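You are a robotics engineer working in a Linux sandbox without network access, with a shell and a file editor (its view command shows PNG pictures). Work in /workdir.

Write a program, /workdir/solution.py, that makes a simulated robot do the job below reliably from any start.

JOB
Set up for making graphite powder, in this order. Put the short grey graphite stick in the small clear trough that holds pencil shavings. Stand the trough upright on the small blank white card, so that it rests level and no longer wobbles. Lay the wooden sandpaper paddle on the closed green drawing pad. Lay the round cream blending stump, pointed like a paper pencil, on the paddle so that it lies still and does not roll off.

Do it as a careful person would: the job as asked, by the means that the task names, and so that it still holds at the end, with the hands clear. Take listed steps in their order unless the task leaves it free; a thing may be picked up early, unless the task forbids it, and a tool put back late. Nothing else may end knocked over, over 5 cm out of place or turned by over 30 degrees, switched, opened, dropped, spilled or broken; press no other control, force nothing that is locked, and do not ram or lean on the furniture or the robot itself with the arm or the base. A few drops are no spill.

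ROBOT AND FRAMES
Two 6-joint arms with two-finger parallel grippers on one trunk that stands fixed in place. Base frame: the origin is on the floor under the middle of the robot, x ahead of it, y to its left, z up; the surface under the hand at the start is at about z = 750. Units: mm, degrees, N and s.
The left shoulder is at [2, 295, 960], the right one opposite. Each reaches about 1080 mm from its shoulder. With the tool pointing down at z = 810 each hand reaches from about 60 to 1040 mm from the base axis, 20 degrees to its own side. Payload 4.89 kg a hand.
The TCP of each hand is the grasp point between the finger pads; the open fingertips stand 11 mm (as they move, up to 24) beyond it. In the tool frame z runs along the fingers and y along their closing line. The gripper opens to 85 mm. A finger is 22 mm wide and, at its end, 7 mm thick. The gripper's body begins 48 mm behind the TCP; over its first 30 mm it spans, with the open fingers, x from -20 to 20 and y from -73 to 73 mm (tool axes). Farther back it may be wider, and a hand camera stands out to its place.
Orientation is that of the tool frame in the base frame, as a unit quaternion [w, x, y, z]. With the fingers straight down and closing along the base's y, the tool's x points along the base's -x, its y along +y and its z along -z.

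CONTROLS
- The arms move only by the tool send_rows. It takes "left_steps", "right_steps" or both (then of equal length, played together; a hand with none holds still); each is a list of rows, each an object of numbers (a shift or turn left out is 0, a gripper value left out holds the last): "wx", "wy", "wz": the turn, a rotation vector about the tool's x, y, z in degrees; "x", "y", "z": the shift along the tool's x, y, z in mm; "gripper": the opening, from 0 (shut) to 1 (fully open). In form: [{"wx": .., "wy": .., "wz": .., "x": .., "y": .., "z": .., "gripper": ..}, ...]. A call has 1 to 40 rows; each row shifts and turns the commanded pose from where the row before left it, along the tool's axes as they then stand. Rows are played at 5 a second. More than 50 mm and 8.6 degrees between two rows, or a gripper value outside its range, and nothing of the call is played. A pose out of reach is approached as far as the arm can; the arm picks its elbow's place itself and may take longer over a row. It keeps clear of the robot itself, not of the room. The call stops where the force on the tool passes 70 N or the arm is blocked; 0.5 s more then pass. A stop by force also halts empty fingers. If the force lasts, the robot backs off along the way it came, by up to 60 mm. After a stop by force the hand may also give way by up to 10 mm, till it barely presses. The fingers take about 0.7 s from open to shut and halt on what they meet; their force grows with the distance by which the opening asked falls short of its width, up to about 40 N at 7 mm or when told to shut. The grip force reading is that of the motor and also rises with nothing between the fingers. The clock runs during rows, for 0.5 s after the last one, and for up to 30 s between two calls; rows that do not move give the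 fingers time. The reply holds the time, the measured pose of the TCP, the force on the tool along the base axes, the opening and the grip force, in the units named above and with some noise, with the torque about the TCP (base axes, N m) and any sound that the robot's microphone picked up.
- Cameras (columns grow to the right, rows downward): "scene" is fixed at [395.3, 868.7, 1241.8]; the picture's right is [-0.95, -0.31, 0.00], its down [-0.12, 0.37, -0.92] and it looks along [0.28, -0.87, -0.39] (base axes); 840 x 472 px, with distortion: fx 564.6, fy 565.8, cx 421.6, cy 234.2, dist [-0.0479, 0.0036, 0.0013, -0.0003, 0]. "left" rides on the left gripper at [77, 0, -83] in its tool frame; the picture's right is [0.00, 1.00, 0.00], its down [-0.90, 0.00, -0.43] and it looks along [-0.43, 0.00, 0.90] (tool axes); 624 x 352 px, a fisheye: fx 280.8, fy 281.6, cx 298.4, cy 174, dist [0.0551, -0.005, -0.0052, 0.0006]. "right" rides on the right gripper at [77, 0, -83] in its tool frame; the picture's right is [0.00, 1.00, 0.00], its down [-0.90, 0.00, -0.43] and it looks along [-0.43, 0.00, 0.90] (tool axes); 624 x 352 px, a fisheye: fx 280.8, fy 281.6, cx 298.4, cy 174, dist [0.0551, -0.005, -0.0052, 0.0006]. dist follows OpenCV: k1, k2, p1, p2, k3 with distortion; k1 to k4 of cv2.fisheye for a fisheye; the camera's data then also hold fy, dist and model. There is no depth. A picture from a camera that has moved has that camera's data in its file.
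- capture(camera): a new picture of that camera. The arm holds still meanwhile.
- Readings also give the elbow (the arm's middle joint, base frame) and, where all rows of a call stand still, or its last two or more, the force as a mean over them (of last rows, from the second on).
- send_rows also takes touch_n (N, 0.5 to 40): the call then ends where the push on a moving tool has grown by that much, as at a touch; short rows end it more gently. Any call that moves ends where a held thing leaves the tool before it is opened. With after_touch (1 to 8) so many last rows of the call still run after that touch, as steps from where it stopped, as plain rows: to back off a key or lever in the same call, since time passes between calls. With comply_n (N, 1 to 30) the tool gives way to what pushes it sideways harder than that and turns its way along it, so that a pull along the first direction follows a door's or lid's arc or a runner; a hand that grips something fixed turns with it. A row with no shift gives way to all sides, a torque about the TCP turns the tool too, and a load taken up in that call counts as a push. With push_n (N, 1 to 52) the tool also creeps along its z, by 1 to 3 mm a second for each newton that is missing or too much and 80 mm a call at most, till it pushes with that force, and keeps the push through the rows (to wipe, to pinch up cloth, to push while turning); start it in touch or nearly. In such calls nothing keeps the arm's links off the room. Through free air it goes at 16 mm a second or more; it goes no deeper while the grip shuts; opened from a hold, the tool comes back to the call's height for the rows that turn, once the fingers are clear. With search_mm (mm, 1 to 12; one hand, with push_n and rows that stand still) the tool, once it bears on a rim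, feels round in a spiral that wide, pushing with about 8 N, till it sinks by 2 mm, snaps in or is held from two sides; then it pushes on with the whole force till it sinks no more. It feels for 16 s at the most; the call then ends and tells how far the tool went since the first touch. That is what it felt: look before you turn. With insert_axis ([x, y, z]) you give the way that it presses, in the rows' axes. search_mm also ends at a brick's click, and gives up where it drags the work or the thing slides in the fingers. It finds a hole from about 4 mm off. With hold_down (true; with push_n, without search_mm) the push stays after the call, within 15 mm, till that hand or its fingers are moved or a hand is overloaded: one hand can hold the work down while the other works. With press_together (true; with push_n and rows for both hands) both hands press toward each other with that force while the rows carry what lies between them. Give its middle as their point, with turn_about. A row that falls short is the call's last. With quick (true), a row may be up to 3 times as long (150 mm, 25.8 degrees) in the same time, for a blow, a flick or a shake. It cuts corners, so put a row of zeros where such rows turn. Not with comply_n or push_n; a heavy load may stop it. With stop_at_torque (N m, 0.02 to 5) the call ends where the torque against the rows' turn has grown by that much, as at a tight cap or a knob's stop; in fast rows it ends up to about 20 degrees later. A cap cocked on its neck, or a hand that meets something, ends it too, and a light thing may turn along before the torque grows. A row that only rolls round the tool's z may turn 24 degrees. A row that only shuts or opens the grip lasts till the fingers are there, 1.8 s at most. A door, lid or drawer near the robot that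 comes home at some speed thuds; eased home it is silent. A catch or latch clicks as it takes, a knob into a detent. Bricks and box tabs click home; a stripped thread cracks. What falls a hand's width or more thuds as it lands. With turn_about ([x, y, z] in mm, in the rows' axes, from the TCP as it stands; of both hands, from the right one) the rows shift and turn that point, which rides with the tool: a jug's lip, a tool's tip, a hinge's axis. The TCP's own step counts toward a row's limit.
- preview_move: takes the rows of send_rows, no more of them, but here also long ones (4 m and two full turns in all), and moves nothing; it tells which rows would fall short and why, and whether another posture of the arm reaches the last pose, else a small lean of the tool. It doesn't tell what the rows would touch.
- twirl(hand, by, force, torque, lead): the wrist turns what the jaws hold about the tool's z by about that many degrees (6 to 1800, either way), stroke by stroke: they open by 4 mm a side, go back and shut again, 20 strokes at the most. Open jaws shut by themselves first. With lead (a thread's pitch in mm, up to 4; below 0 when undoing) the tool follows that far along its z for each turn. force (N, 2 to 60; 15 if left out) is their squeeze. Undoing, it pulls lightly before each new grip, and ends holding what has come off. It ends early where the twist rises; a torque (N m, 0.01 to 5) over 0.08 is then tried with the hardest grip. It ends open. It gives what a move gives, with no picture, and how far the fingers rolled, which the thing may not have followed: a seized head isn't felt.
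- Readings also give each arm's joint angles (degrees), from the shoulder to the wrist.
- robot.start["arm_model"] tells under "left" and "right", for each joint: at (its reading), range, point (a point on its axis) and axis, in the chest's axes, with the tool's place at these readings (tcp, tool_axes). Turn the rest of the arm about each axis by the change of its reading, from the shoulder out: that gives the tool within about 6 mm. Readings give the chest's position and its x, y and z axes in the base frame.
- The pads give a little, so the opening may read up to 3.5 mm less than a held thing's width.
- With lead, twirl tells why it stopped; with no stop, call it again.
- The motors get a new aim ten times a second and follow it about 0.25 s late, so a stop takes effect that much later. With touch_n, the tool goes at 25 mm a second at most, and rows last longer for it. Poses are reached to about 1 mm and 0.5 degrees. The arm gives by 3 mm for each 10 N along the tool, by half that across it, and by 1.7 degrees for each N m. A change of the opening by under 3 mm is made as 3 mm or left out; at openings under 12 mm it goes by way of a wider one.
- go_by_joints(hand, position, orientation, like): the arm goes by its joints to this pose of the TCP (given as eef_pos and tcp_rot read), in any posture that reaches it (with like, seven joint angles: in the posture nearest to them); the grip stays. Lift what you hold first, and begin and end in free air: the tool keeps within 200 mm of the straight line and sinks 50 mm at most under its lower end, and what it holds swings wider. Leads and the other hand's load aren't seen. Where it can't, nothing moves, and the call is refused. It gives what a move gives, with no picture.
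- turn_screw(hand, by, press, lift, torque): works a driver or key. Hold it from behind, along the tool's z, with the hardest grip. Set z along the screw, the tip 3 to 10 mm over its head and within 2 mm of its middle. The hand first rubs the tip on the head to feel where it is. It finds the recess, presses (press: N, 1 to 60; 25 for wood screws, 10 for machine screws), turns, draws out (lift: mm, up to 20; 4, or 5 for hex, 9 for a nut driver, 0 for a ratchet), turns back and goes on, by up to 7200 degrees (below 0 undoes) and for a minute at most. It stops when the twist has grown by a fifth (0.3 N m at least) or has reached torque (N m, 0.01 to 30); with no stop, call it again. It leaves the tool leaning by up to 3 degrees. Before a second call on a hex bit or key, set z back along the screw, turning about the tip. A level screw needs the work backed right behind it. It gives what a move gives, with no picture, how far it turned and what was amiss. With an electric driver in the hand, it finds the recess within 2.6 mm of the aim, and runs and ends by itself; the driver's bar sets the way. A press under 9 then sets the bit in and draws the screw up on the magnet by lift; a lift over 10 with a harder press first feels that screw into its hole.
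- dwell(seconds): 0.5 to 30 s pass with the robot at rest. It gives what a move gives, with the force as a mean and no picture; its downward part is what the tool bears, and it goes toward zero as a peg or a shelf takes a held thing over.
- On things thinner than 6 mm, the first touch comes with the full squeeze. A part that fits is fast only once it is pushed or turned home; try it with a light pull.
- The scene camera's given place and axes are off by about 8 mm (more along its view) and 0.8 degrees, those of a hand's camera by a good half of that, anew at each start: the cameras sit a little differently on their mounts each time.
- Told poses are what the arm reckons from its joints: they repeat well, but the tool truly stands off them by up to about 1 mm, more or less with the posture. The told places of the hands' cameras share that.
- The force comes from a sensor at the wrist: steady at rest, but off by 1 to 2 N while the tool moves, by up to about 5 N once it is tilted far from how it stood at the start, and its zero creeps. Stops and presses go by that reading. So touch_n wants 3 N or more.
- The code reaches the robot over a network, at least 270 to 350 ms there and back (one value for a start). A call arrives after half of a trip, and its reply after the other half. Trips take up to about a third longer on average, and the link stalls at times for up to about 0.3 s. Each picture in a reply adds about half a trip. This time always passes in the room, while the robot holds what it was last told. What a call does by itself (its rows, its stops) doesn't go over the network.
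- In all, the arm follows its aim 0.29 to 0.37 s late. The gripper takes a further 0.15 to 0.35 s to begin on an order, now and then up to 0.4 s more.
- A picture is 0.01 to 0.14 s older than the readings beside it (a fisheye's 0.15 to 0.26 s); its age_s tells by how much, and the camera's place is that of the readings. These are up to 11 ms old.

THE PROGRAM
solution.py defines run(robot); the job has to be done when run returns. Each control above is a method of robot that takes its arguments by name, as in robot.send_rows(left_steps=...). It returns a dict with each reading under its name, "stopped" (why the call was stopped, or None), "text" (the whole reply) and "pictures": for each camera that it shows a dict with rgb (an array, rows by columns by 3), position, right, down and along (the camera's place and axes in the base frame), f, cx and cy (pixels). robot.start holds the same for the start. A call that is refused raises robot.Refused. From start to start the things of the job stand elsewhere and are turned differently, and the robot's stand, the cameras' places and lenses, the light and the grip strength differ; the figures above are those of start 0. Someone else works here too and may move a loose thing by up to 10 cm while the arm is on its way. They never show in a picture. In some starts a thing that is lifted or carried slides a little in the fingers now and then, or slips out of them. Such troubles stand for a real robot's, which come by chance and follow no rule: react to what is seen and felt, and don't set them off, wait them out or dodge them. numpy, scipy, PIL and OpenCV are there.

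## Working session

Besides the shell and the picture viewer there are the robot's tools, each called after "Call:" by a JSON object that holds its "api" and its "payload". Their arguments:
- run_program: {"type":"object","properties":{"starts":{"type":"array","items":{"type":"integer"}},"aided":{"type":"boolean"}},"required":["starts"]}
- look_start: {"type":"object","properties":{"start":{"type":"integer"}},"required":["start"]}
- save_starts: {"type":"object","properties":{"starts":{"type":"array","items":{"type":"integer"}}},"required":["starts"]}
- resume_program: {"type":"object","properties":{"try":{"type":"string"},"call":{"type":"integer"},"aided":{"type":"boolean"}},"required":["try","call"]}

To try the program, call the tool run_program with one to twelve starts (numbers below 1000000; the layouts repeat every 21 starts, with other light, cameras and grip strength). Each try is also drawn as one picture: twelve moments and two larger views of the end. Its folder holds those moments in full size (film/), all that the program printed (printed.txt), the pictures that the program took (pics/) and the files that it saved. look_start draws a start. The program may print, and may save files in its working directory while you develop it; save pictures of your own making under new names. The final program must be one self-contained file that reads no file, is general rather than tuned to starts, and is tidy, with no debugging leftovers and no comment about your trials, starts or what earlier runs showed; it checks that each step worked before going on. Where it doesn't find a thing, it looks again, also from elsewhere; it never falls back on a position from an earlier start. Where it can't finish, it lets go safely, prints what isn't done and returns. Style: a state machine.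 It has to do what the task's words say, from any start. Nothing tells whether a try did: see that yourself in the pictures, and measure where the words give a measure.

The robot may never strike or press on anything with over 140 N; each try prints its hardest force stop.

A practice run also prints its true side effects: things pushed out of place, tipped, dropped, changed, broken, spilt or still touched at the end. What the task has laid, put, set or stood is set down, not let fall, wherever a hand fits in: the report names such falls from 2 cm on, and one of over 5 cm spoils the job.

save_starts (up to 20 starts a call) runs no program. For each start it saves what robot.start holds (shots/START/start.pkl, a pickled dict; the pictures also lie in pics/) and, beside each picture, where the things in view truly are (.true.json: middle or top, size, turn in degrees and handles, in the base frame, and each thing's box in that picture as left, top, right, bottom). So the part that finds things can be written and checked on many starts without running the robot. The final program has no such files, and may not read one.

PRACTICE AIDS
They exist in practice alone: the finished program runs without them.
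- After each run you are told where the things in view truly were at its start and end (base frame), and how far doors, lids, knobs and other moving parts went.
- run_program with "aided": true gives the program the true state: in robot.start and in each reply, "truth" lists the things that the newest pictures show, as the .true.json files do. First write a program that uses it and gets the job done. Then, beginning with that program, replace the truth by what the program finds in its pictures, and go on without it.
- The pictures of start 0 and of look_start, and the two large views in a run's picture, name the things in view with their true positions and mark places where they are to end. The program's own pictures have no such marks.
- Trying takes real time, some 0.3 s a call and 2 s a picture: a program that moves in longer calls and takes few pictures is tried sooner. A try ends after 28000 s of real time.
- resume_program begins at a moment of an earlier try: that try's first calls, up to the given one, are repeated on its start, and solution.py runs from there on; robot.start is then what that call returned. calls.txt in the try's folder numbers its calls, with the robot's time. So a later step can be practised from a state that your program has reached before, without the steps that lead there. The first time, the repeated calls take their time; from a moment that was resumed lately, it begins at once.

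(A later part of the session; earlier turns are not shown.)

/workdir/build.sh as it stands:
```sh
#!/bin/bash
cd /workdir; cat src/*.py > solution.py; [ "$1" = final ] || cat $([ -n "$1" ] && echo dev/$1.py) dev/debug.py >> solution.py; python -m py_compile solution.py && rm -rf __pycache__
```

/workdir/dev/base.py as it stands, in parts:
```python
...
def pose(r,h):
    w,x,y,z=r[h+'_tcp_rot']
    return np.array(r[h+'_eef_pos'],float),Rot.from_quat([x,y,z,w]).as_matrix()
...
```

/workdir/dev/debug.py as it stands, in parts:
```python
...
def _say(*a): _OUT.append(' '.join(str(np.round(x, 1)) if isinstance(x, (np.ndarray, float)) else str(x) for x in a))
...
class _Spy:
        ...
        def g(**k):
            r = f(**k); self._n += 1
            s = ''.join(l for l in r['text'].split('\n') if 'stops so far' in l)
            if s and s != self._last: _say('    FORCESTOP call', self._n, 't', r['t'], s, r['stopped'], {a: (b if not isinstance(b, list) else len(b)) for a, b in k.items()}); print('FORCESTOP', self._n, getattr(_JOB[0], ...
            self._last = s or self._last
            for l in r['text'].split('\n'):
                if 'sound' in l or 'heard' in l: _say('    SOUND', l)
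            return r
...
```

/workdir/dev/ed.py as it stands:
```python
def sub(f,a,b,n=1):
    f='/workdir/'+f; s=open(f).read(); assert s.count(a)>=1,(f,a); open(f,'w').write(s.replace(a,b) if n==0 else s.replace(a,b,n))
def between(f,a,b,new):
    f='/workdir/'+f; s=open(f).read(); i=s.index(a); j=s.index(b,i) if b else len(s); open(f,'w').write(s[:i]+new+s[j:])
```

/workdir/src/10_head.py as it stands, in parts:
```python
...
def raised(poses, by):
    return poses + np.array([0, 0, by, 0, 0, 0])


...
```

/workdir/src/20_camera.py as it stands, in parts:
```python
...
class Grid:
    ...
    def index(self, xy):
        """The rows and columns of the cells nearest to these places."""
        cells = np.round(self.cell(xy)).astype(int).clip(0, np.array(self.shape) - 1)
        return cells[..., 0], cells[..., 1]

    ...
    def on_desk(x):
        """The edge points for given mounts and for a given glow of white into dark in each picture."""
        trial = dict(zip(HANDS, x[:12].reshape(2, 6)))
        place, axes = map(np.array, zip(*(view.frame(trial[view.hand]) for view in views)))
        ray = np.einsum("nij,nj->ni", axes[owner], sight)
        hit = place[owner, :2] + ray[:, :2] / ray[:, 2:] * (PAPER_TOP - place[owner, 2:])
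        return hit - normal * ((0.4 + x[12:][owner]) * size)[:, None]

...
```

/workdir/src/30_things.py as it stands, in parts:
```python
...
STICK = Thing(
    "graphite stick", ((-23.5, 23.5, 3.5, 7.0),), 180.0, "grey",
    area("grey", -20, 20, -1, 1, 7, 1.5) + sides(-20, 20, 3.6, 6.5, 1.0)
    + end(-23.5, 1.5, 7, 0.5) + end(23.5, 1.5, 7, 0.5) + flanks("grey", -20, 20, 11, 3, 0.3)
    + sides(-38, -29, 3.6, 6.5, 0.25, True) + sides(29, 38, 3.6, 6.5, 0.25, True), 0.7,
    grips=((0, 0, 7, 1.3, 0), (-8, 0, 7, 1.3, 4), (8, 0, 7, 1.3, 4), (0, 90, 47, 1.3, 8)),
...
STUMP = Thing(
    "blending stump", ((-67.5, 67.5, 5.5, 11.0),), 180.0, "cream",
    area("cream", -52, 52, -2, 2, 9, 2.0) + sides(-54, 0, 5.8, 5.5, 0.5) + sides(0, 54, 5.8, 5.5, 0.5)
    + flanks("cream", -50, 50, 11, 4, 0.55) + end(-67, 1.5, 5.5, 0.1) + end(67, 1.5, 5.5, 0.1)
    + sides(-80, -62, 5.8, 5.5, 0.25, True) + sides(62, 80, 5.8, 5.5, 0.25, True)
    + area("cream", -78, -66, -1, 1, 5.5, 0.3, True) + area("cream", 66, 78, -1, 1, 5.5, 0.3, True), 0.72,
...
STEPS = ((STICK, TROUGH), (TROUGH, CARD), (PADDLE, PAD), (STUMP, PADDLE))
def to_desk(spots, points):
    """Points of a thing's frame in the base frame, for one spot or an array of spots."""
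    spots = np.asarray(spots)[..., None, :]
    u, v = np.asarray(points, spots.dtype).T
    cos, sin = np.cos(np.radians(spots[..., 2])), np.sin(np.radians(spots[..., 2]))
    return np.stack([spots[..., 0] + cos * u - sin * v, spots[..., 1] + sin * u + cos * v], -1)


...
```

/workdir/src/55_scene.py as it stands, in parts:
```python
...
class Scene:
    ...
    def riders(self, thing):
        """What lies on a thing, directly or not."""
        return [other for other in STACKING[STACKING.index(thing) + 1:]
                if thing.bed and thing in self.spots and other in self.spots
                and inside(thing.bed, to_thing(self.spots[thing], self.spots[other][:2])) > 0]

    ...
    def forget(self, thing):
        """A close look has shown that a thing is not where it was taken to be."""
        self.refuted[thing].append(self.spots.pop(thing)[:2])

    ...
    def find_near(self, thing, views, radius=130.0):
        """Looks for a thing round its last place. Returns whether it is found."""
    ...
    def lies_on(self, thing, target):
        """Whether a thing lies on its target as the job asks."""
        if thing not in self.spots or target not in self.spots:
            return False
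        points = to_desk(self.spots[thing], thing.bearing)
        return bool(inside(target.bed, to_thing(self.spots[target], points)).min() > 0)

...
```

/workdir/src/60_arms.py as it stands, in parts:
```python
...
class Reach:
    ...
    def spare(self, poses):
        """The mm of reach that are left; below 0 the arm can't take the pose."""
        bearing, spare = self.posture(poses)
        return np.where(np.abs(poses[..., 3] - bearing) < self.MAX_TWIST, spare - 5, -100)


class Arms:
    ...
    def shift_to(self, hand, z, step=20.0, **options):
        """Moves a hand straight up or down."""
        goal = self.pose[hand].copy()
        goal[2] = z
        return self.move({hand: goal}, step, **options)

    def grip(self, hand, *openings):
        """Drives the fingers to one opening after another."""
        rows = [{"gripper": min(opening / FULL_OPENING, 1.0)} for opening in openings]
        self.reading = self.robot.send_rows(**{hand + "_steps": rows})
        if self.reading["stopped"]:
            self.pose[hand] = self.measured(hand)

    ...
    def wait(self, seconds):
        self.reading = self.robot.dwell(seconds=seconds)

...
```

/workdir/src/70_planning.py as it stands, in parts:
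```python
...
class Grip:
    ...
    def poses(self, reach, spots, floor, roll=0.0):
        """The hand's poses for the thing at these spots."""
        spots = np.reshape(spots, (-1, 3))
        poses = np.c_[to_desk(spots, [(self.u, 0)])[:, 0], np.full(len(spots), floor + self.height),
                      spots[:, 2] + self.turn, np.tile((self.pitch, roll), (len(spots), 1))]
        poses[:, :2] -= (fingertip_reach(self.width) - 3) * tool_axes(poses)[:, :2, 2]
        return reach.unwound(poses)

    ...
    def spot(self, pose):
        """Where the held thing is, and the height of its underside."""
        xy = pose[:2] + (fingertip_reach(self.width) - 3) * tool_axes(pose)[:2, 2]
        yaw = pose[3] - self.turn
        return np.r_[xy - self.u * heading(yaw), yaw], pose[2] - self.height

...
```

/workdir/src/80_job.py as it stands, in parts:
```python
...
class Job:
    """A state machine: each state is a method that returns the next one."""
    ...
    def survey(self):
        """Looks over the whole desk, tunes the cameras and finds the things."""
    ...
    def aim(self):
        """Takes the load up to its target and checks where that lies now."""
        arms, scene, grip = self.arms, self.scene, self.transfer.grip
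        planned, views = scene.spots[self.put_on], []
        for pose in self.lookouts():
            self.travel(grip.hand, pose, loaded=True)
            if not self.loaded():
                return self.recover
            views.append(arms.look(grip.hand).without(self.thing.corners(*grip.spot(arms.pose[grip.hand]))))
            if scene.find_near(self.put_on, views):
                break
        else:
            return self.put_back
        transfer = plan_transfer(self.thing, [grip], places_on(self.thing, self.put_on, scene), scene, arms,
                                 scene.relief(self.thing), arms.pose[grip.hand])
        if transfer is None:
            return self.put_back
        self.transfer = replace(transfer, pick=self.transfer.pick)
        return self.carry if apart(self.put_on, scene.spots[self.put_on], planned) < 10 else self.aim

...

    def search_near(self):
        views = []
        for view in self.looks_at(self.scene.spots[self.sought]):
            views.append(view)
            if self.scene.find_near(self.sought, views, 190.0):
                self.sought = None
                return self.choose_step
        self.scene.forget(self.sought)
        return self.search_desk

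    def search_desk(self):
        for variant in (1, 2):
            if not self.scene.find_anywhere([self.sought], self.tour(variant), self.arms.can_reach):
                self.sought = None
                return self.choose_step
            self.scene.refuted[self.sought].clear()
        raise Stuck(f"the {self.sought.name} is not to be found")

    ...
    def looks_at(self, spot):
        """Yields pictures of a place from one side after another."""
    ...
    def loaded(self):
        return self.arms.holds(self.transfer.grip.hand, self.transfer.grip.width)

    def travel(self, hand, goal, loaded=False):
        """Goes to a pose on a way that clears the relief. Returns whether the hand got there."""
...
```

Call:
{"api": "run_program", "payload": {"starts": [79,80,81,82], "aided": true}}

```text
start 79: the program ran to its end; ended at 588 s after 226 calls; force stops 0; side effects: none; picture: runs/036_start79/film.png
truly, at the start (base frame, mm): graphite stick middle [526.0, -435.0, 753.0], turned -138.0 degrees; shavings tray middle [585.0, -353.0, 769.0], turned -13.0 degrees; small mount board middle [645.0, -32.0, 751.0], turned -163.0 degrees; sandpaper lead pointer middle [771.0, -288.0, 754.0], turned -150.0 degrees; drawing pad middle [695.0, 180.0, 755.0], turned -3.0 degrees; blending stump middle [736.0, 414.0, 755.0], turned 67.0 degrees; sharpener crank middle [725.0, -677.0, 830.0], turned to 90.0 degrees (shut 0.0, open 360.0); drawing pencil middle [907.0, 120.0, 754.0], turned 71.0 degrees; drawing pencil middle [898.0, 4.0, 753.0], turned -1.0 degrees; sketch sheet middle [925.0, 158.0, 750.0], its own corners [[776.0, 262.0, 750.0], [777.0, 52.0, 750.0], [1074.0, 53.0, 750.0], [1073.0, 263.0, 750.0]], 100% lying open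; drawing pencil middle [903.0, -4.0, 753.0], turned -1.0 degrees; drawing pencil middle [905.0, -12.0, 753.0], turned -1.0 degrees; block eraser middle [850.0, -125.0, 756.0], turned 10.0 degrees; shading study middle [930.0, -445.0, 751.0], turned -2.0 degrees
truly, at the end (base frame, mm): graphite stick middle [652.0, -29.0, 760.0], turned 164.0 degrees; shavings tray middle [641.0, -35.0, 771.0], turned -58.0 degrees; small mount board middle [645.0, -32.0, 751.0], turned -163.0 degrees; sandpaper lead pointer middle [694.0, 175.0, 764.0], turned -123.0 degrees; drawing pad middle [695.0, 180.0, 755.0], turned -3.0 degrees; blending stump middle [678.0, 149.0, 774.0], turned 58.0 degrees; sharpener crank middle [725.0, -677.0, 830.0], turned to 90.0 degrees (shut 0.0, open 360.0)
truly, parts that move: sharpener crank turns from 0 (shut) to 360 (open) degrees: 90 at the start, 90 to 90 on the way, 90 at the end; left desk drawer slides from 0 (shut) to 330 (open) mm: 0 at the start, 0 to 0 on the way, 0 at the end; eraser button slides from 0 (shut) to 2 (open) mm: -0 at the start, -0 to -0 on the way, -0 at the end; eraser nib turns from 0 (shut) to 360 (open) degrees: -0 at the start, -0 to -0 on the way, -0 at the end; right desk drawer slides from 0 (shut) to 330 (open) mm: 0 at the start, 0 to 0 on the way, 0 at the end
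FAULT shift shavings trough [ -6. -43.]
FAULT shift white card [-69.  -3.]
FAULT shift drawing pad [-9. 48.]
FAULT shift sandpaper paddle [-11.  32.]
Done: stick in the trough, trough on the card, paddle on the pad, stump on the paddle.
states 97 {'choose_step': 10, 'plan': 9, 'approach': 9, 'grasp': 9, 'lift': 9, 'aim': 9, 'carry': 11, 'set_down': 11, 'put_back': 3, 'verify': 8, 'search_near': 4, 'recover': 1} pics 46

start 80: the program ran to its end; ended at 761 s after 296 calls; force stops 0; side effects: none; picture: runs/036_start80/film.png
truly, at the start (base frame, mm): graphite stick middle [724.0, -216.0, 753.0], turned 113.0 degrees; shavings tray middle [697.0, -414.0, 769.0], turned -18.0 degrees; small mount board middle [575.0, -263.0, 751.0], turned 136.0 degrees; sandpaper lead pointer middle [935.0, -330.0, 754.0], turned -5.0 degrees; drawing pad middle [535.0, 256.0, 755.0], turned 78.0 degrees; blending stump middle [774.0, 390.0, 755.0], turned 8.0 degrees; drawing pencil middle [848.0, 4.0, 753.0], turned -1.0 degrees; drawing pencil middle [853.0, -4.0, 753.0], turned -1.0 degrees; drawing pencil middle [857.0, 120.0, 754.0], turned 71.0 degrees; drawing pencil middle [855.0, -11.0, 753.0], turned -1.0 degrees; block eraser middle [800.0, -125.0, 756.0], turned 10.0 degrees; sketch sheet middle [875.0, 158.0, 750.0], its own corners [[726.0, 263.0, 750.0], [727.0, 53.0, 750.0], [1024.0, 53.0, 750.0], [1023.0, 263.0, 750.0]], 100% lying open; yellow artificial flower bunch middle [944.0, 20.0, 782.0], turned -90.0 degrees; blue artificial flower bunch middle [947.0, 8.0, 784.0], turned -90.0 degrees; paper slip middle [922.0, 45.0, 750.0], its own corners [[950.0, 51.0, 750.0], [893.0, 50.0, 750.0], [893.0, 40.0, 750.0], [950.0, 40.0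, 750.0]], 100% lying open; red artificial flower bunch middle [961.0, 26.0, 783.0], turned -90.0 degrees
truly, at the end (base frame, mm): graphite stick middle [573.0, -258.0, 760.0], turned 167.0 degrees; shavings tray middle [577.0, -268.0, 771.0], turned 31.0 degrees; small mount board middle [575.0, -263.0, 751.0], turned 136.0 degrees; sandpaper lead pointer middle [539.0, 255.0, 764.0], turned -42.0 degrees; drawing pad middle [535.0, 256.0, 755.0], turned 77.0 degrees; blending stump middle [567.0, 229.0, 774.0], turned -42.0 degrees; sharpener crank middle [675.0, -676.0, 830.0], turned to 90.0 degrees (shut 0.0, open 360.0)
truly, parts that move: left desk drawer slides from 0 (shut) to 330 (open) mm: 0 at the start, 0 to 0 on the way, 0 at the end; right desk drawer slides from 0 (shut) to 330 (open) mm: 0 at the start, 0 to 0 on the way, 0 at the end; lamp switch turns from -9 (shut) to 9 (open) degrees: 9 at the start, 9 to 9 on the way, 9 at the end; lamp arm turns from 0 (shut) to -70 (open) degrees: -0 at the start, -0 to -0 on the way, -0 at the end; sharpener crank turns from 0 (shut) to 360 (open) degrees: 90 at the start, 90 to 90 on the way, 90 at the end; lamp head turns from 0 (shut) to 45 (open) degrees: -0 at the start, -0 to -0 on the way, -0 at the end; eraser button slides from 0 (shut) to 2 (open) mm: -0 at the start, -0 to -0 on the way, -0 at the end; eraser nib turns from 0 (shut) to 360 (open) degrees: -0 at the start, -0 to -0 on the way, -0 at the end
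FAULT shift shavings trough [-5. 29.]
FAULT shift white card [36. 73.]
FAULT shift drawing pad [  5. -76.]
FAULT shift sandpaper paddle [ 5. 56.]
Done: stick in the trough, trough on the card, paddle on the pad, stump on the paddle.
states 116 {'choose_step': 11, 'plan': 17, 'approach': 17, 'grasp': 16, 'lift': 9, 'aim': 11, 'carry': 9, 'set_down': 9, 'put_back': 1, 'verify': 8, 'search_near': 3, 'recover': 1} pics 57

start 81: the program ran to its end; ended at 569 s after 227 calls; force stops 0; side effects: none; picture: runs/036_start81/film.png
truly, at the start (base frame, mm): graphite stick middle [530.0, -541.0, 753.0], turned 84.0 degrees; shavings tray middle [611.0, -34.0, 769.0], turned -49.0 degrees; small mount board middle [480.0, 11.0, 751.0], turned -100.0 degrees; sandpaper lead pointer middle [605.0, -259.0, 754.0], turned 91.0 degrees; drawing pad middle [508.0, 289.0, 755.0], turned -134.0 degrees; blending stump middle [727.0, 390.0, 755.0], turned -6.0 degrees; sharpener crank middle [625.0, -627.0, 830.0], turned to 90.0 degrees (shut 0.0, open 360.0); shading study middle [830.0, -395.0, 751.0], turned -2.0 degrees; battery eraser middle [784.0, -144.0, 759.0], turned -6.0 degrees; eraser button middle [804.0, -147.0, 769.0], slid to -0.0 (shut 0.0, open 2.0); drawing pencil middle [807.0, 170.0, 754.0], turned 71.0 degrees; sketch sheet middle [825.0, 208.0, 750.0], its own corners [[676.0, 312.0, 750.0], [677.0, 102.0, 750.0], [974.0, 103.0, 750.0], [973.0, 313.0, 750.0]], 100% lying open; eraser nib middle [845.0, -151.0, 759.0], turned to -0.0 degrees (shut 0.0, open 360.0); block eraser middle [750.0, -75.0, 756.0], turned 10.0 degrees; drawing pencil middle [798.0, 54.0, 753.0], turned -1.0 degrees; drawing pencil middle [803.0,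 46.0, 753.0], turned -1.0 degrees
truly, at the end (base frame, mm): graphite stick middle [481.0, 15.0, 760.0], turned 124.0 degrees; shavings tray middle [476.0, 6.0, 771.0], turned -25.0 degrees; small mount board middle [480.0, 11.0, 751.0], turned -100.0 degrees; sandpaper lead pointer middle [504.0, 296.0, 764.0], turned 103.0 degrees; drawing pad middle [508.0, 289.0, 755.0], turned -134.0 degrees; blending stump middle [496.0, 325.0, 774.0], turned -75.0 degrees; sharpener crank middle [625.0, -627.0, 830.0], turned to 90.0 degrees (shut 0.0, open 360.0)
truly, parts that move: sharpener crank turns from 0 (shut) to 360 (open) degrees: 90 at the start, 90 to 90 on the way, 90 at the end; eraser button slides from 0 (shut) to 2 (open) mm: -0 at the start, -0 to -0 on the way, -0 at the end; eraser nib turns from 0 (shut) to 360 (open) degrees: -0 at the start, -0 to -0 on the way, -0 at the end; lamp switch turns from -9 (shut) to 9 (open) degrees: 9 at the start, 9 to 9 on the way, 9 at the end; spray button slides from 0 (shut) to 6 (open) mm: -0 at the start, -0 to -0 on the way, -0 at the end
FAULT shift shavings trough [ 22. -33.]
FAULT shift white card [-25. -16.]
FAULT shift drawing pad [ 65. -35.]
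FAULT shift sandpaper paddle [-21.  -8.]
Done: stick in the trough, trough on the card, paddle on the pad, stump on the paddle.
states 86 {'choose_step': 9, 'plan': 10, 'approach': 9, 'grasp': 9, 'lift': 8, 'aim': 8, 'carry': 9, 'set_down': 9, 'put_back': 1, 'verify': 8, 'search_near': 1, 'inspect': 1} pics 49

start 82: the program ran to its end; ended at 525 s after 191 calls; force stops 0; side effects: none; picture: runs/036_start82/film.png
truly, at the start (base frame, mm): graphite stick middle [468.0, -466.0, 753.0], turned -20.0 degrees; shavings tray middle [559.0, -175.0, 769.0], turned -78.0 degrees; small mount board middle [568.0, -24.0, 751.0], turned 28.0 degrees; sandpaper lead pointer middle [789.0, -270.0, 754.0], turned -21.0 degrees; drawing pad middle [566.0, 311.0, 755.0], turned 161.0 degrees; blending stump middle [875.0, 578.0, 755.0], turned -24.0 degrees; sharpener crank middle [675.0, -627.0, 830.0], turned to 90.0 degrees (shut 0.0, open 360.0); drawing pencil middle [857.0, 170.0, 754.0], turned 71.0 degrees; drawing pencil middle [848.0, 54.0, 753.0], turned -1.0 degrees
truly, at the end (base frame, mm): graphite stick middle [564.0, -15.0, 760.0], turned -47.0 degrees; shavings tray middle [553.0, -16.0, 771.0], turned -76.0 degrees; small mount board middle [568.0, -24.0, 751.0], turned 28.0 degrees; sandpaper lead pointer middle [569.0, 316.0, 764.0], turned -80.0 degrees; drawing pad middle [566.0, 311.0, 755.0], turned 161.0 degrees; blending stump middle [573.0, 285.0, 774.0], turned -80.0 degrees; sharpener crank middle [675.0, -627.0, 830.0], turned to 90.0 degrees (shut 0.0, open 360.0)
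truly, parts that move: sharpener crank turns from 0 (shut) to 360 (open) degrees: 90 at the start, 90 to 90 on the way, 90 at the end; left desk drawer slides from 0 (shut) to 330 (open) mm: 0 at the start, 0 to 0 on the way, 0 at the end; right desk drawer slides from 0 (shut) to 330 (open) mm: 0 at the start, 0 to 0 on the way, 0 at the end; lamp switch turns from -9 (shut) to 9 (open) degrees: 9 at the start, 9 to 9 on the way, 9 at the end; eraser button slides from 0 (shut) to 2 (open) mm: -0 at the start, -0 to -0 on the way, -0 at the end; eraser nib turns from 0 (shut) to 360 (open) degrees: -0 at the start, -0 to -0 on the way, -0 at the end; spray button slides from 0 (shut) to 6 (open) mm: -0 at the start, -0 to -0 on the way, -0 at the end
FAULT shift shavings trough [-40.  36.]
FAULT shift white card [-10.  10.]
FAULT shift drawing pad [28. 32.]
FAULT shift sandpaper paddle [-28. -13.]
Done: stick in the trough, trough on the card, paddle on the pad, stump on the paddle.
states 79 {'choose_step': 8, 'plan': 7, 'approach': 7, 'grasp': 7, 'lift': 7, 'aim': 7, 'carry': 10, 'set_down': 9, 'put_back': 3, 'verify': 7, 'search_near': 3} pics 41
```

```bash
cd /workdir && N=90 python dev/odd.py runs/036_start80 | cut -c1-150; echo; grep -n -B3 -A6 "^put_back" runs/036_start82/out.txt | cut -c1-200 | head -50
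```

```text
== runs/036_start80
set_down graphite stick t 85.1 pic 18
 move right SHORT [ 694. -376.7 786. -137.4 0. 0. ] top 786.0 err [ 0.6 -0.5 27.9 -0.1 0.1 0.3] the force on the tool cha
put_back graphite stick t 88.4 pic 18
verify graphite stick t 102.2 pic 18
search_near graphite stick t 102.2 pic 18
 see shavings trough 1 s0.75 m0.22 v1.00 [ 699.9 -403.9 72.1] err [0.5 0.4 0.1]
verify shavings trough t 192.9 pic 24
 see white card 1 s0.77 m0.17 v0.64 [ 573.4 -262.7 135.9] err [ 1.4 0.9 -0.1]
 see shavings trough 1 s0.73 m0.20 v1.00 [ 604.4 -182.7 120.6] err [ 3.6 0.7 -0.4]
verify sandpaper paddle t 281.9 pic 30
 see drawing pad 1 NONE 
search_near sandpaper paddle t 285.4 pic 31
 see drawing pad 1 s0.71 m0.18 v0.61 [536.5 256.4 167.4] err [-1.4 -0.7 0.4]
aim blending stump t 324.1 pic 33
 see sandpaper paddle 1 s0.71 m0.01 v0.96 [521. 160.2 258.7] err [ 3.2 -1.3 1.7]
aim blending stump t 327.3 pic 34
 see sandpaper paddle 1 s0.74 m0.09 v0.79 [515.2 164.5 -98.8] err [ 0.2 -7.9 4.2]
aim blending stump t 333.0 pic 35
 see sandpaper paddle 1 s0.74 m0.09 v0.79 [515.2 164.5 -99. ] err [ 0.2 -7.9 4. ]
grasp sandpaper paddle t 365.3 pic 38
 grip left 28.0 dt 2.5 at [525.9 146.4 790. ] -> 28.1 0.0 err [0. 0. 0. 0. 0. 0.] F [0.2, -0.8, 2.2] STOP the held thing left the 
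 grip left 52.0 dt 1.5 at [525.8 146.6 788.8] -> 52.0 0.1 err [-0.1 0.2 -1.2 0. 0.1 -0.1] F [-0.2, 0.3, 0.3] 
approach sandpaper paddle t 380.1 pic 38
 grip left 52.0 dt 5.3 at [525.7 146.7 855.2] -> 52.0 0.0 err [-0.2 0.3 -0.8 0. 0. 0. ] F [-0.5, -0.1, -0.5] 
 see sandpaper paddle 1 s0.79 m0.09 v1.00 [ 526.1 166.2 -102.4] err [-6.3 -0.3 0.6]
aim sandpaper paddle t 404.6 pic 39
 move left SHORT [467.5 181.2 804. 137.4 0. 0. ] top 804.1 err [ 2.1 0.5 -0.9 -0.1 -0.1 -0.1] the held thing left the t
recover sandpaper paddle t 408.0 pic 39
 grip left 40.1 dt 1.6 at [469.6 181.6 803. ] -> 40.0 0.1 err [ 0. -0.1 -0.1 0. -0. 0.1] F [0.2, -0.1, 0.8] 
search_near sandpaper paddle t 414.5 pic 39
 see sandpaper paddle 1 s0.70 m0.00 v1.00 [462.9 189.6 -46.4] err [ 1.6 1.1 -0.4]
grasp sandpaper paddle t 436.4 pic 41
 move left SHORT [471.4 179.3 784. 133.3 0. 0. ] top 784.0 err [ 0.5 0.3 7.5 0.1 -0.1 -0.2] the force on the tool cha
grasp sandpaper paddle t 458.4 pic 42
 move left SHORT [474.4 176.8 783.9 -47. 0. 0. ] top 783.9 err [-0.5 0.7 7.8 -0.1 -0. 0. ] the force on the tool cha
 grip left 28.0 dt 2.2 at [474.8 177.1 796.1] -> 27.6 9.1 err [ 0.9 -0.4 4.4 0. 0.3 -0. ] F [0.2, 1.9, 12.0] 
 grip left 52.0 dt 2.7 at [475.2 176.9 797.7] -> 52.0 0.1 err [ 1.3 -0.6 6. 0.1 0.4 -0.1] F [0.0, 0.0, 0.5] 
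grasp sandpaper paddle t 495.2 pic 43
 move right SHORT [474.8 173.1 783.4 -47.6 0. 0. ] top 783.4 err [-3.3 2.2 7.6 -0.1 0.1 0.3] the force on the tool cha
 grip right 28.0 dt 2.6 at [471.1 175.4 795.5] -> 27.6 9.1 err [-0.4 0.1 4.5 0. 0. 0. ] F [0.9, 1.3, 9.5] 
 grip right 52.0 dt 2.5 at [470.9 175.1 796.8] -> 52.8 0.1 err [-0.6 -0.2 5.8 0. -0.1 -0. ] F [-0.1, 0.2, -0.3] 
grasp sandpaper paddle t 523.8 pic 44
 move right SHORT [470.5 172.6 784.1 131.6 0. 0. ] top 784.1 err [-3.4 1.7 7.1 0. -0.1 -0.2] the force on the tool cha
 grip right 28.0 dt 2.2 at [467. 174.3 795.1] -> 26.8 7.9 err [-0.1 0. 3.9 -0.1 -0. 0.1] F [1.3, 1.7, 10.1] 
 grip right 52.0 dt 2.4 at [466.5 174.2 796.2] -> 52.0 0.1 err [-0.6 -0.1 5. 0. 0.1 0.4] F [0.0, 0.2, 0.0] 
grasp sandpaper paddle t 560.7 pic 45
 move left SHORT [466.2 171. 790.8 130.7 0. 0. ] top 790.8 err [-2.4 -0.1 0.7 -0.1 0.4 -0.3] the force on the tool cha
 grip left 28.0 dt 2.2 at [465.1 170.5 795. ] -> 26.4 7.9 err [ 1.3 -0.4 3.5 0. 0. 0. ] F [1.0, 2.7, 11.3] 
 grip left 52.0 dt 2.6 at [464.5 170.3 796.1] -> 51.6 0.3 err [ 0.7 -0.6 4.6 -0. -0. 0.1] F [-0.3, -0.3, 0.9] 
grasp sandpaper paddle t 587.3 pic 46
 move left SHORT [463.3 165.8 784.3 -50. 0. 0. ] top 784.3 err [ 2.6 0.5 7. 0. -0.1 -0. ] the force on the tool cha
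 grip left 28.0 dt 2.3 at [466. 166.6 794.3] -> 27.6 5.4 err [ 0.1 0.3 3. 0. 0.3 -0.1] F [0.0, 0.0, 8.2] 
 grip left 52.0 dt 2.6 at [466.1 166.5 795.5] -> 52.4 0.1 err [ 0.2 0.2 4.2 0. 0.5 -0.2] F [0.3, -0.6, -0.2] 
approach blending stump t 648.8 pic 49
 grip left 31.0 dt 6.5 at [557.6 238.1 864.3] -> 31.2 0.1 err [-0.3 -0.8 1.1 0.3 0.3 -0. ] F [-0.3, 0.6, -1.2] 
 see blending stump 1 s0.74 m0.11 v0.70 [486.5 183.5 61.4] err [-6.5 0.5 -0.6]
approach blending stump t 665.5 pic 50
 grip left 31.0 dt 5.3 at [510.4 183. 856.1] -> 31.2 0.1 err [-0.8 -0.7 0.3 0.2 -0.3 -0. ] F [0.1, 0.2, 0.9] 
 see blending stump 1 s0.80 m0.08 v1.00 [ 487.2 184.8 -118.6] err [-8. 0.5 -0.6]
verify blending stump t 710.7 pic 52
 see sandpaper paddle 1 s0.73 m0.13 v0.64 [539.6 254.4 -42.4] err [ 0.9 0. -0.4]
 see blending stump 1 s0.81 m0.09 v1.00 [562.9 233.4 -42.1] err [-6. 0.5 -0.1]

26-    move right ok [ 530.6 -138.   825.7   40.     0.     0. ] top 825.7 err [-0.7 -0.3  0.3  0.1 -0.  -0.1]  
27-set_down graphite stick t 91.0 pic 18
28-    move right SHORT [ 530.6 -138.   786.7   40.     0.     0. ] top 786.7 err [ 0.2 -0.5 19.6  0.1  0.  -0.3] stopped in row 8 (right hand): the force on the tool changed by as much as was asked; 
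29:put_back graphite stick t 95.3 pic 18
30-carry graphite stick t 95.3 pic 18
31-    move right ok [ 468.4 -465.8  793.7   70.9    0.     0. ] top 825.7 err [-0.5  0.2 -0.8 -0.  -0.1  0.1]  
32-set_down graphite stick t 100.8 pic 18
33-    move right SHORT [ 468.4 -465.8  782.7   70.9    0.     0. ] top 782.7 err [-0.3  0.5  0.7 -0.  -0.1  0.1] stopped in row 4 (right hand): the force on the tool changed by as much as was asked; 
34-    grip right 15.0 dt 2.0 at [ 468.4 -464.7  777. ] -> 15.2 0.1 err [ 0.3  0.6  2.3 -0.   0.   0. ] F [0.3, -0.8, -0.1] 
35-verify graphite stick t 112.7 pic 18
--
99-carry sandpaper paddle t 242.2 pic 27
100-    move right ok [571.4 303.3 803.2 -79.4   0.    0. ] top 803.2 err [-0.2 -0.4 -0.5  0.2  0.  -0.4]  
101-    FAULT shift drawing pad [27.5 32.1]
102:put_back sandpaper paddle t 246.6 pic 27
103-carry sandpaper paddle t 246.6 pic 27
104-    move right ok [ 803.4 -275.2  793.2  -21.1    0.     0. ] top 803.2 err [ 1.1  0.   0.  -0.3 -0.3 -0.3]  
105-set_down sandpaper paddle t 255.8 pic 27
106-    move right SHORT [ 803.4 -275.2  750.2  -21.1    0.     0. ] top 750.2 err [ 0.6  0.2 28.3  0.   0.1 -0.3] stopped in row 7 (right hand): the force on the tool changed by as much as was asked;
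107-    move right SHORT [ 804.  -275.   774.2  -21.1    0.1   -0.3] top 774.2 err [0.2 0.  4.3 0.  0.  0. ] stopped in row 6 (right hand): the force on the tool changed by as much as was asked; the c
108-    grip right 40.0 dt 1.6 at [ 804.2 -275.   778.5] -> 40.5 0.1 err [ 0.   0.   0.   0.   0.  -0.1] F [-0.2, 0.0, -0.4] 
--
154-    FAULT shift sandpaper paddle [-28.3 -13.1]
155-    move left ok [545.3 271.1 813.2 -80.8   0.    0. ] top 813.2 err [-0.6  0.6 -3.2  0.  -0.3 -0.1]  
156-set_down blending stump t 389.8 pic 33
157:put_back blending stump t 397.1 pic 33
158-carry blending stump t 397.1 pic 33
159-    move left ok [874.8 578.3 794.2 -23.8   0.    0. ] top 813.2 err [-0.8  1.5 -2.2  0.3 -0.4  0.3]  
160-set_down blending stump t 404.7 pic 33
161-    move left SHORT [874.8 578.3 751.2 -23.8   0.    0. ] top 751.2 err [-0.7  1.9 25.   0.3 -0.3  0.3] stopped in row 9 (left hand): the force on the tool changed by as much as was asked; the com
162-    grip left 19.0 dt 1.6 at [874.1 580.2 776.3] -> 18.8 0.2 err [ 0.   0.   0.1  0.  -0.1 -0. ] F [0.1, -0.3, -0.1] 
163-verify blending stump t 415.8 pic 33
```

```bash
cd /workdir && cat > /tmp/e.py <<'EOF'
import sys; sys.path.insert(0,'/workdir/dev')
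from ed import *
between('src/80_job.py','''    def search_near(self):''','''    def search_desk(self):''','''    def search_near(self):
        """Looks for a thing round its last place, and then for whatever was taken to lie on it."""
        scene, views = self.scene, []
        for view in self.looks_at(scene.spots[self.sought]):
            views.append(view)
            if scene.find_near(self.sought, views, 190.0):
                lost = (rider for rider in scene.riders(self.sought) if not scene.find_near(rider, views))
                self.sought = next(lost, None)
                return self.choose_step if self.sought is None else self.search_near
        scene.forget(self.sought)
        return self.search_desk

''')
sub('src/80_job.py','''    def search_desk(self):
''','''    def search_desk(self):
        """Looks for a thing all over the desk, from other poses than in the survey."""
''')
sub('src/80_job.py','''        if transfer is None:
            return self.put_back
''','''        earlier = STEPS[:STEPS.index((self.thing, self.target))]
        if transfer is None or not all(scene.lies_on(*step) for step in earlier):
            return self.put_back
''')
sub('src/80_job.py','''        """Takes the load up to its target and checks where that lies now."""''','''        """Takes the load up to its target and checks where that lies now, and that no earlier step is undone."""''')
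EOF
python /tmp/e.py && ./build.sh fault && awk 'length>120{print FILENAME": "FNR}' src/*.py
```

```text
(no output)
```

Call:
{"api": "run_program", "payload": {"starts": [80,83,84,85], "aided": true}}

```text
start 80: the program ran to its end; ended at 566 s after 232 calls; force stops 0; side effects: none; picture: runs/037_start80/film.png
truly, at the start (base frame, mm): graphite stick middle [724.0, -216.0, 753.0], turned 113.0 degrees; shavings tray middle [697.0, -414.0, 769.0], turned -18.0 degrees; small mount board middle [575.0, -263.0, 751.0], turned 136.0 degrees; sandpaper lead pointer middle [935.0, -330.0, 754.0], turned -5.0 degrees; drawing pad middle [535.0, 256.0, 755.0], turned 78.0 degrees; blending stump middle [774.0, 390.0, 755.0], turned 8.0 degrees; drawing pencil middle [848.0, 4.0, 753.0], turned -1.0 degrees; drawing pencil middle [853.0, -4.0, 753.0], turned -1.0 degrees; drawing pencil middle [857.0, 120.0, 754.0], turned 71.0 degrees; drawing pencil middle [855.0, -11.0, 753.0], turned -1.0 degrees; block eraser middle [800.0, -125.0, 756.0], turned 10.0 degrees; sketch sheet middle [875.0, 158.0, 750.0], its own corners [[726.0, 263.0, 750.0], [727.0, 53.0, 750.0], [1024.0, 53.0, 750.0], [1023.0, 263.0, 750.0]], 100% lying open; yellow artificial flower bunch middle [944.0, 20.0, 782.0], turned -90.0 degrees; blue artificial flower bunch middle [947.0, 8.0, 784.0], turned -90.0 degrees; paper slip middle [922.0, 45.0, 750.0], its own corners [[950.0, 51.0, 750.0], [893.0, 50.0, 750.0], [893.0, 40.0, 750.0], [950.0, 40.0, 750.0]], 100% lying open; red artificial flower bunch middle [961.0, 26.0, 783.0], turned -90.0 degrees
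truly, at the end (base frame, mm): graphite stick middle [571.0, -260.0, 760.0], turned 163.0 degrees; shavings tray middle [576.0, -268.0, 771.0], turned 31.0 degrees; small mount board middle [575.0, -263.0, 751.0], turned 136.0 degrees; sandpaper lead pointer middle [541.0, 254.0, 764.0], turned -163.0 degrees; drawing pad middle [535.0, 256.0, 755.0], turned 77.0 degrees; blending stump middle [512.0, 244.0, 774.0], turned 18.0 degrees; sharpener crank middle [675.0, -676.0, 830.0], turned to 90.0 degrees (shut 0.0, open 360.0)
truly, parts that move: left desk drawer slides from 0 (shut) to 330 (open) mm: 0 at the start, 0 to 0 on the way, 0 at the end; right desk drawer slides from 0 (shut) to 330 (open) mm: 0 at the start, 0 to 0 on the way, 0 at the end; lamp switch turns from -9 (shut) to 9 (open) degrees: 9 at the start, 9 to 9 on the way, 9 at the end; lamp arm turns from 0 (shut) to -70 (open) degrees: -0 at the start, -0 to -0 on the way, -0 at the end; sharpener crank turns from 0 (shut) to 360 (open) degrees: 90 at the start, 90 to 90 on the way, 90 at the end; lamp head turns from 0 (shut) to 45 (open) degrees: -0 at the start, -0 to -0 on the way, -0 at the end; eraser button slides from 0 (shut) to 2 (open) mm: -0 at the start, -0 to -0 on the way, -0 at the end; eraser nib turns from 0 (shut) to 360 (open) degrees: -0 at the start, -0 to -0 on the way, -0 at the end
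FAULT shift shavings trough [-5. 29.]
FAULT shift white card [36. 73.]
FAULT shift drawing pad [  5. -76.]
FAULT shift sandpaper paddle [ 5. 56.]
Done: stick in the trough, trough on the card, paddle on the pad, stump on the paddle.
states 98 {'choose_step': 11, 'plan': 10, 'approach': 10, 'grasp': 9, 'lift': 9, 'aim': 9, 'carry': 10, 'set_down': 10, 'put_back': 2, 'verify': 8, 'search_near': 5, 'recover': 1} pics 49

start 83: the program ran to its end; ended at 516 s after 203 calls; force stops 0; side effects: none; picture: runs/037_start83/film.png
truly, at the start (base frame, mm): graphite stick middle [641.0, -435.0, 753.0], turned 11.0 degrees; shavings tray middle [721.0, -260.0, 769.0], turned 28.0 degrees; small mount board middle [659.0, -19.0, 751.0], turned 164.0 degrees; sandpaper lead pointer middle [944.0, -312.0, 754.0], turned 2.0 degrees; drawing pad middle [619.0, 350.0, 755.0], turned -95.0 degrees; blending stump middle [900.0, 372.0, 755.0], turned 46.0 degrees; battery eraser middle [883.0, -195.0, 759.0], turned -6.0 degrees; eraser button middle [904.0, -197.0, 769.0], slid to -0.0 (shut 0.0, open 2.0); sharpener crank middle [725.0, -677.0, 830.0], turned to 90.0 degrees (shut 0.0, open 360.0); block eraser middle [850.0, -125.0, 756.0], turned 10.0 degrees; shading study middle [930.0, -445.0, 751.0], turned -2.0 degrees; eraser nib middle [945.0, -201.0, 759.0], turned to -0.0 degrees (shut 0.0, open 360.0)
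truly, at the end (base frame, mm): graphite stick middle [654.0, -19.0, 760.0], turned 44.0 degrees; shavings tray middle [665.0, -20.0, 771.0], turned 74.0 degrees; small mount board middle [659.0, -19.0, 751.0], turned 164.0 degrees; sandpaper lead pointer middle [633.0, 345.0, 764.0], turned 15.0 degrees; drawing pad middle [619.0, 350.0, 755.0], turned -95.0 degrees; blending stump middle [664.0, 354.0, 774.0], turned 16.0 degrees; sharpener crank middle [725.0, -677.0, 830.0], turned to 90.0 degrees (shut 0.0, open 360.0)
truly, parts that move: eraser button slides from 0 (shut) to 2 (open) mm: -0 at the start, -0 to -0 on the way, -0 at the end; sharpener crank turns from 0 (shut) to 360 (open) degrees: 90 at the start, 90 to 90 on the way, 90 at the end; eraser nib turns from 0 (shut) to 360 (open) degrees: -0 at the start, -0 to -0 on the way, -0 at the end; left desk drawer slides from 0 (shut) to 330 (open) mm: 0 at the start, 0 to 0 on the way, 0 at the end; right desk drawer slides from 0 (shut) to 330 (open) mm: 0 at the start, 0 to 0 on the way, 0 at the end; lamp switch turns from -9 (shut) to 9 (open) degrees: 9 at the start, 9 to 9 on the way, 9 at the end
FAULT shift shavings trough [-1. 39.]
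FAULT shift white card [ 23. -57.]
FAULT shift drawing pad [22.  9.]
FAULT shift sandpaper paddle [-11.  37.]
Done: stick in the trough, trough on the card, paddle on the pad, stump on the paddle.
states 82 {'choose_step': 9, 'plan': 9, 'approach': 9, 'grasp': 8, 'lift': 7, 'aim': 7, 'carry': 9, 'set_down': 9, 'put_back': 2, 'verify': 7, 'search_near': 2} pics 43

start 84: the program ran to its end; ended at 503 s after 199 calls; force stops 0; side effects: none; picture: runs/037_start84/film.png
truly, at the start (base frame, mm): graphite stick middle [629.0, -515.0, 753.0], turned 118.0 degrees; shavings tray middle [493.0, -411.0, 769.0], turned -23.0 degrees; small mount board middle [546.0, -117.0, 751.0], turned -19.0 degrees; sandpaper lead pointer middle [988.0, -219.0, 754.0], turned 52.0 degrees; drawing pad middle [597.0, 159.0, 755.0], turned -75.0 degrees; blending stump middle [920.0, 376.0, 755.0], turned 57.0 degrees; drawing pencil middle [857.0, 170.0, 754.0], turned 71.0 degrees; drawing pencil middle [848.0, 54.0, 753.0], turned -1.0 degrees; sharpener crank middle [675.0, -627.0, 830.0], turned to 90.0 degrees (shut 0.0, open 360.0); drawing pencil middle [853.0, 46.0, 753.0], turned -1.0 degrees; sketch sheet middle [875.0, 208.0, 750.0], its own corners [[726.0, 312.0, 750.0], [727.0, 102.0, 750.0], [1024.0, 103.0, 750.0], [1023.0, 313.0, 750.0]], 100% lying open; drawing pencil middle [855.0, 38.0, 753.0], turned -1.0 degrees; yellow artificial flower bunch middle [944.0, 70.0, 782.0], turned -90.0 degrees; blue artificial flower bunch middle [947.0, 58.0, 784.0], turned -90.0 degrees; block eraser middle [800.0, -75.0, 756.0], turned 10.0 degrees; paper slip middle [922.0, 95.0, 750.0], its own corners [[950.0, 101.0, 750.0], [893.0, 100.0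, 750.0], [893.0, 90.0, 750.0], [950.0, 90.0, 750.0]], 100% lying open
truly, at the end (base frame, mm): graphite stick middle [542.0, -114.0, 760.0], turned -95.0 degrees; shavings tray middle [551.0, -120.0, 771.0], turned 56.0 degrees; small mount board middle [546.0, -117.0, 751.0], turned -19.0 degrees; sandpaper lead pointer middle [624.0, 162.0, 764.0], turned 45.0 degrees; drawing pad middle [597.0, 159.0, 755.0], turned -75.0 degrees; blending stump middle [647.0, 189.0, 774.0], turned 45.0 degrees; sharpener crank middle [675.0, -627.0, 830.0], turned to 90.0 degrees (shut 0.0, open 360.0)
truly, parts that move: sharpener crank turns from 0 (shut) to 360 (open) degrees: 90 at the start, 90 to 90 on the way, 90 at the end; left desk drawer slides from 0 (shut) to 330 (open) mm: 0 at the start, 0 to 0 on the way, 0 at the end; right desk drawer slides from 0 (shut) to 330 (open) mm: 0 at the start, 0 to 0 on the way, 0 at the end; lamp switch turns from -9 (shut) to 9 (open) degrees: 9 at the start, 9 to 9 on the way, 9 at the end; lamp arm turns from 0 (shut) to -70 (open) degrees: -0 at the start, -0 to -0 on the way, -0 at the end; eraser button slides from 0 (shut) to 2 (open) mm: -0 at the start, -0 to -0 on the way, -0 at the end; eraser nib turns from 0 (shut) to 360 (open) degrees: -0 at the start, -0 to -0 on the way, -0 at the end; spray button slides from 0 (shut) to 6 (open) mm: -0 at the start, -0 to -0 on the way, -0 at the end
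FAULT shift shavings trough [ 66. -59.]
FAULT shift white card [-13. -17.]
FAULT shift drawing pad [33.  4.]
FAULT shift sandpaper paddle [-53.  71.]
Done: stick in the trough, trough on the card, paddle on the pad, stump on the paddle.
states 74 {'choose_step': 8, 'plan': 8, 'approach': 7, 'grasp': 7, 'lift': 7, 'aim': 7, 'carry': 8, 'set_down': 8, 'verify': 7, 'inspect': 1, 'put_back': 1, 'search_near': 1} pics 45

start 85: the program ran to its end; ended at 526 s after 213 calls; force stops 0; side effects: none; picture: runs/037_start85/film.png
truly, at the start (base frame, mm): graphite stick middle [651.0, -456.0, 753.0], turned -109.0 degrees; shavings tray middle [531.0, -334.0, 769.0], turned 60.0 degrees; small mount board middle [592.0, -129.0, 751.0], turned 28.0 degrees; sandpaper lead pointer middle [970.0, -260.0, 754.0], turned -85.0 degrees; drawing pad middle [530.0, 376.0, 755.0], turned 148.0 degrees; blending stump middle [866.0, 532.0, 755.0], turned -161.0 degrees; sketch sheet middle [825.0, 158.0, 750.0], its own corners [[676.0, 262.0, 750.0], [677.0, 52.0, 750.0], [974.0, 53.0, 750.0], [973.0, 263.0, 750.0]], 100% lying open; drawing pencil middle [807.0, 120.0, 754.0], turned 71.0 degrees; drawing pencil middle [798.0, 4.0, 753.0], turned -1.0 degrees; drawing pencil middle [803.0, -4.0, 753.0], turned -1.0 degrees; yellow artificial flower bunch middle [894.0, 20.0, 782.0], turned -90.0 degrees; paper slip middle [872.0, 45.0, 750.0], its own corners [[900.0, 51.0, 750.0], [843.0, 50.0, 750.0], [843.0, 40.0, 750.0], [900.0, 40.0, 750.0]], 100% lying open; drawing pencil middle [805.0, -12.0, 753.0], turned -1.0 degrees; blue artificial flower bunch middle [897.0, 8.0, 784.0], turned -90.0 degrees; red artificial flower bunch middle [911.0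, 26.0, 783.0], turned -90.0 degrees; blending brush middle [830.0, 450.0, 754.0], turned 0.0 degrees
truly, at the end (base frame, mm): graphite stick middle [588.0, -130.0, 760.0], turned -80.0 degrees; shavings tray middle [599.0, -128.0, 771.0], turned 103.0 degrees; small mount board middle [592.0, -129.0, 751.0], turned 28.0 degrees; sandpaper lead pointer middle [558.0, 394.0, 764.0], turned -93.0 degrees; drawing pad middle [530.0, 376.0, 755.0], turned 148.0 degrees; blending stump middle [556.0, 364.0, 774.0], turned -94.0 degrees; sharpener crank middle [625.0, -677.0, 830.0], turned to 90.0 degrees (shut 0.0, open 360.0)
truly, parts that move: lamp arm turns from 0 (shut) to -70 (open) degrees: -0 at the start, -0 to -0 on the way, -0 at the end; lamp switch turns from -9 (shut) to 9 (open) degrees: 9 at the start, 9 to 9 on the way, 9 at the end; sharpener crank turns from 0 (shut) to 360 (open) degrees: 90 at the start, 90 to 90 on the way, 90 at the end; lamp head turns from 0 (shut) to 45 (open) degrees: -0 at the start, -0 to -0 on the way, -0 at the end; spray button slides from 0 (shut) to 6 (open) mm: -0 at the start, -0 to -0 on the way, -0 at the end; eraser button slides from 0 (shut) to 2 (open) mm: -0 at the start, -0 to -0 on the way, -0 at the end; eraser nib turns from 0 (shut) to 360 (open) degrees: -0 at the start, -0 to -0 on the way, -0 at the end
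FAULT shift shavings trough [-19.   7.]
FAULT shift white card [-23. -23.]
FAULT shift drawing pad [29. 13.]
FAULT shift sandpaper paddle [77. 33.]
Done: stick in the trough, trough on the card, paddle on the pad, stump on the paddle.
states 82 {'choose_step': 9, 'plan': 9, 'approach': 7, 'grasp': 7, 'lift': 7, 'aim': 7, 'carry': 9, 'set_down': 9, 'put_back': 2, 'verify': 7, 'search_near': 3, 'inspect': 1, 'draw_out': 1} pics 46
```

```bash
cd /workdir && cat > dev/fault2.py <<'EOF'


# ---- development fault injection: lay the stick / stump just beside its target
import zlib as _z
_F = {}
_old_init, _old_carry = Job.__init__, Job.carry
def _init(self, robot):
    _old_init(self, robot)
    _F['rng'] = np.random.default_rng(_z.crc32(np.asarray(robot.start['pictures']['left']['rgb']).tobytes()))
    _F['todo'] = {STICK: (39, 50), STUMP: (22.5, 28)}
def _carry(self):
    r = _F['rng']
    if self.put_on is not None and self.thing in _F['todo']:
        v = r.uniform(*_F['todo'].pop(self.thing)); spot = self.scene.spots[self.put_on]; g = self.transfer.grip; reach = self.arms.reach[g.hand]
        opts = []
        for side in r.permutation([-1, 1]):
            for turn in (0, 180):
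                s = np.r_[to_desk(spot, [(self.thing.rests[0][0], side * v)])[0], spot[2] + turn]
                p = g.poses(reach, s, self.scene.floors[self.put_on] + (self.put_on.height + 2))[0]
                if reach.spare(raised(p, 20)) > 0 and self.scene.on_desk(s[:2] - (40, 0)): opts.append(p)
        if opts:
            p = min(opts[:2], key=lambda p: abs(p[3] - self.arms.pose[g.hand][3]))
            self.travel(g.hand, raised(p, 12), True)
            if self.loaded():
                self.arms.shift_to(g.hand, p[2], 3.0, touch_n=4); self.arms.grip(g.hand, g.width + 6); self.arms.wait(1.0)
                _say('    FAULT beside', self.thing.name, v); print('FAULT beside', self.thing.name, round(v))
            return self.recover
    return _old_carry(self)
_carry.__name__ = 'carry'
Job.__init__, Job.carry = _init, _carry
EOF
./build.sh fault2 && echo ok
```

```text
ok
```

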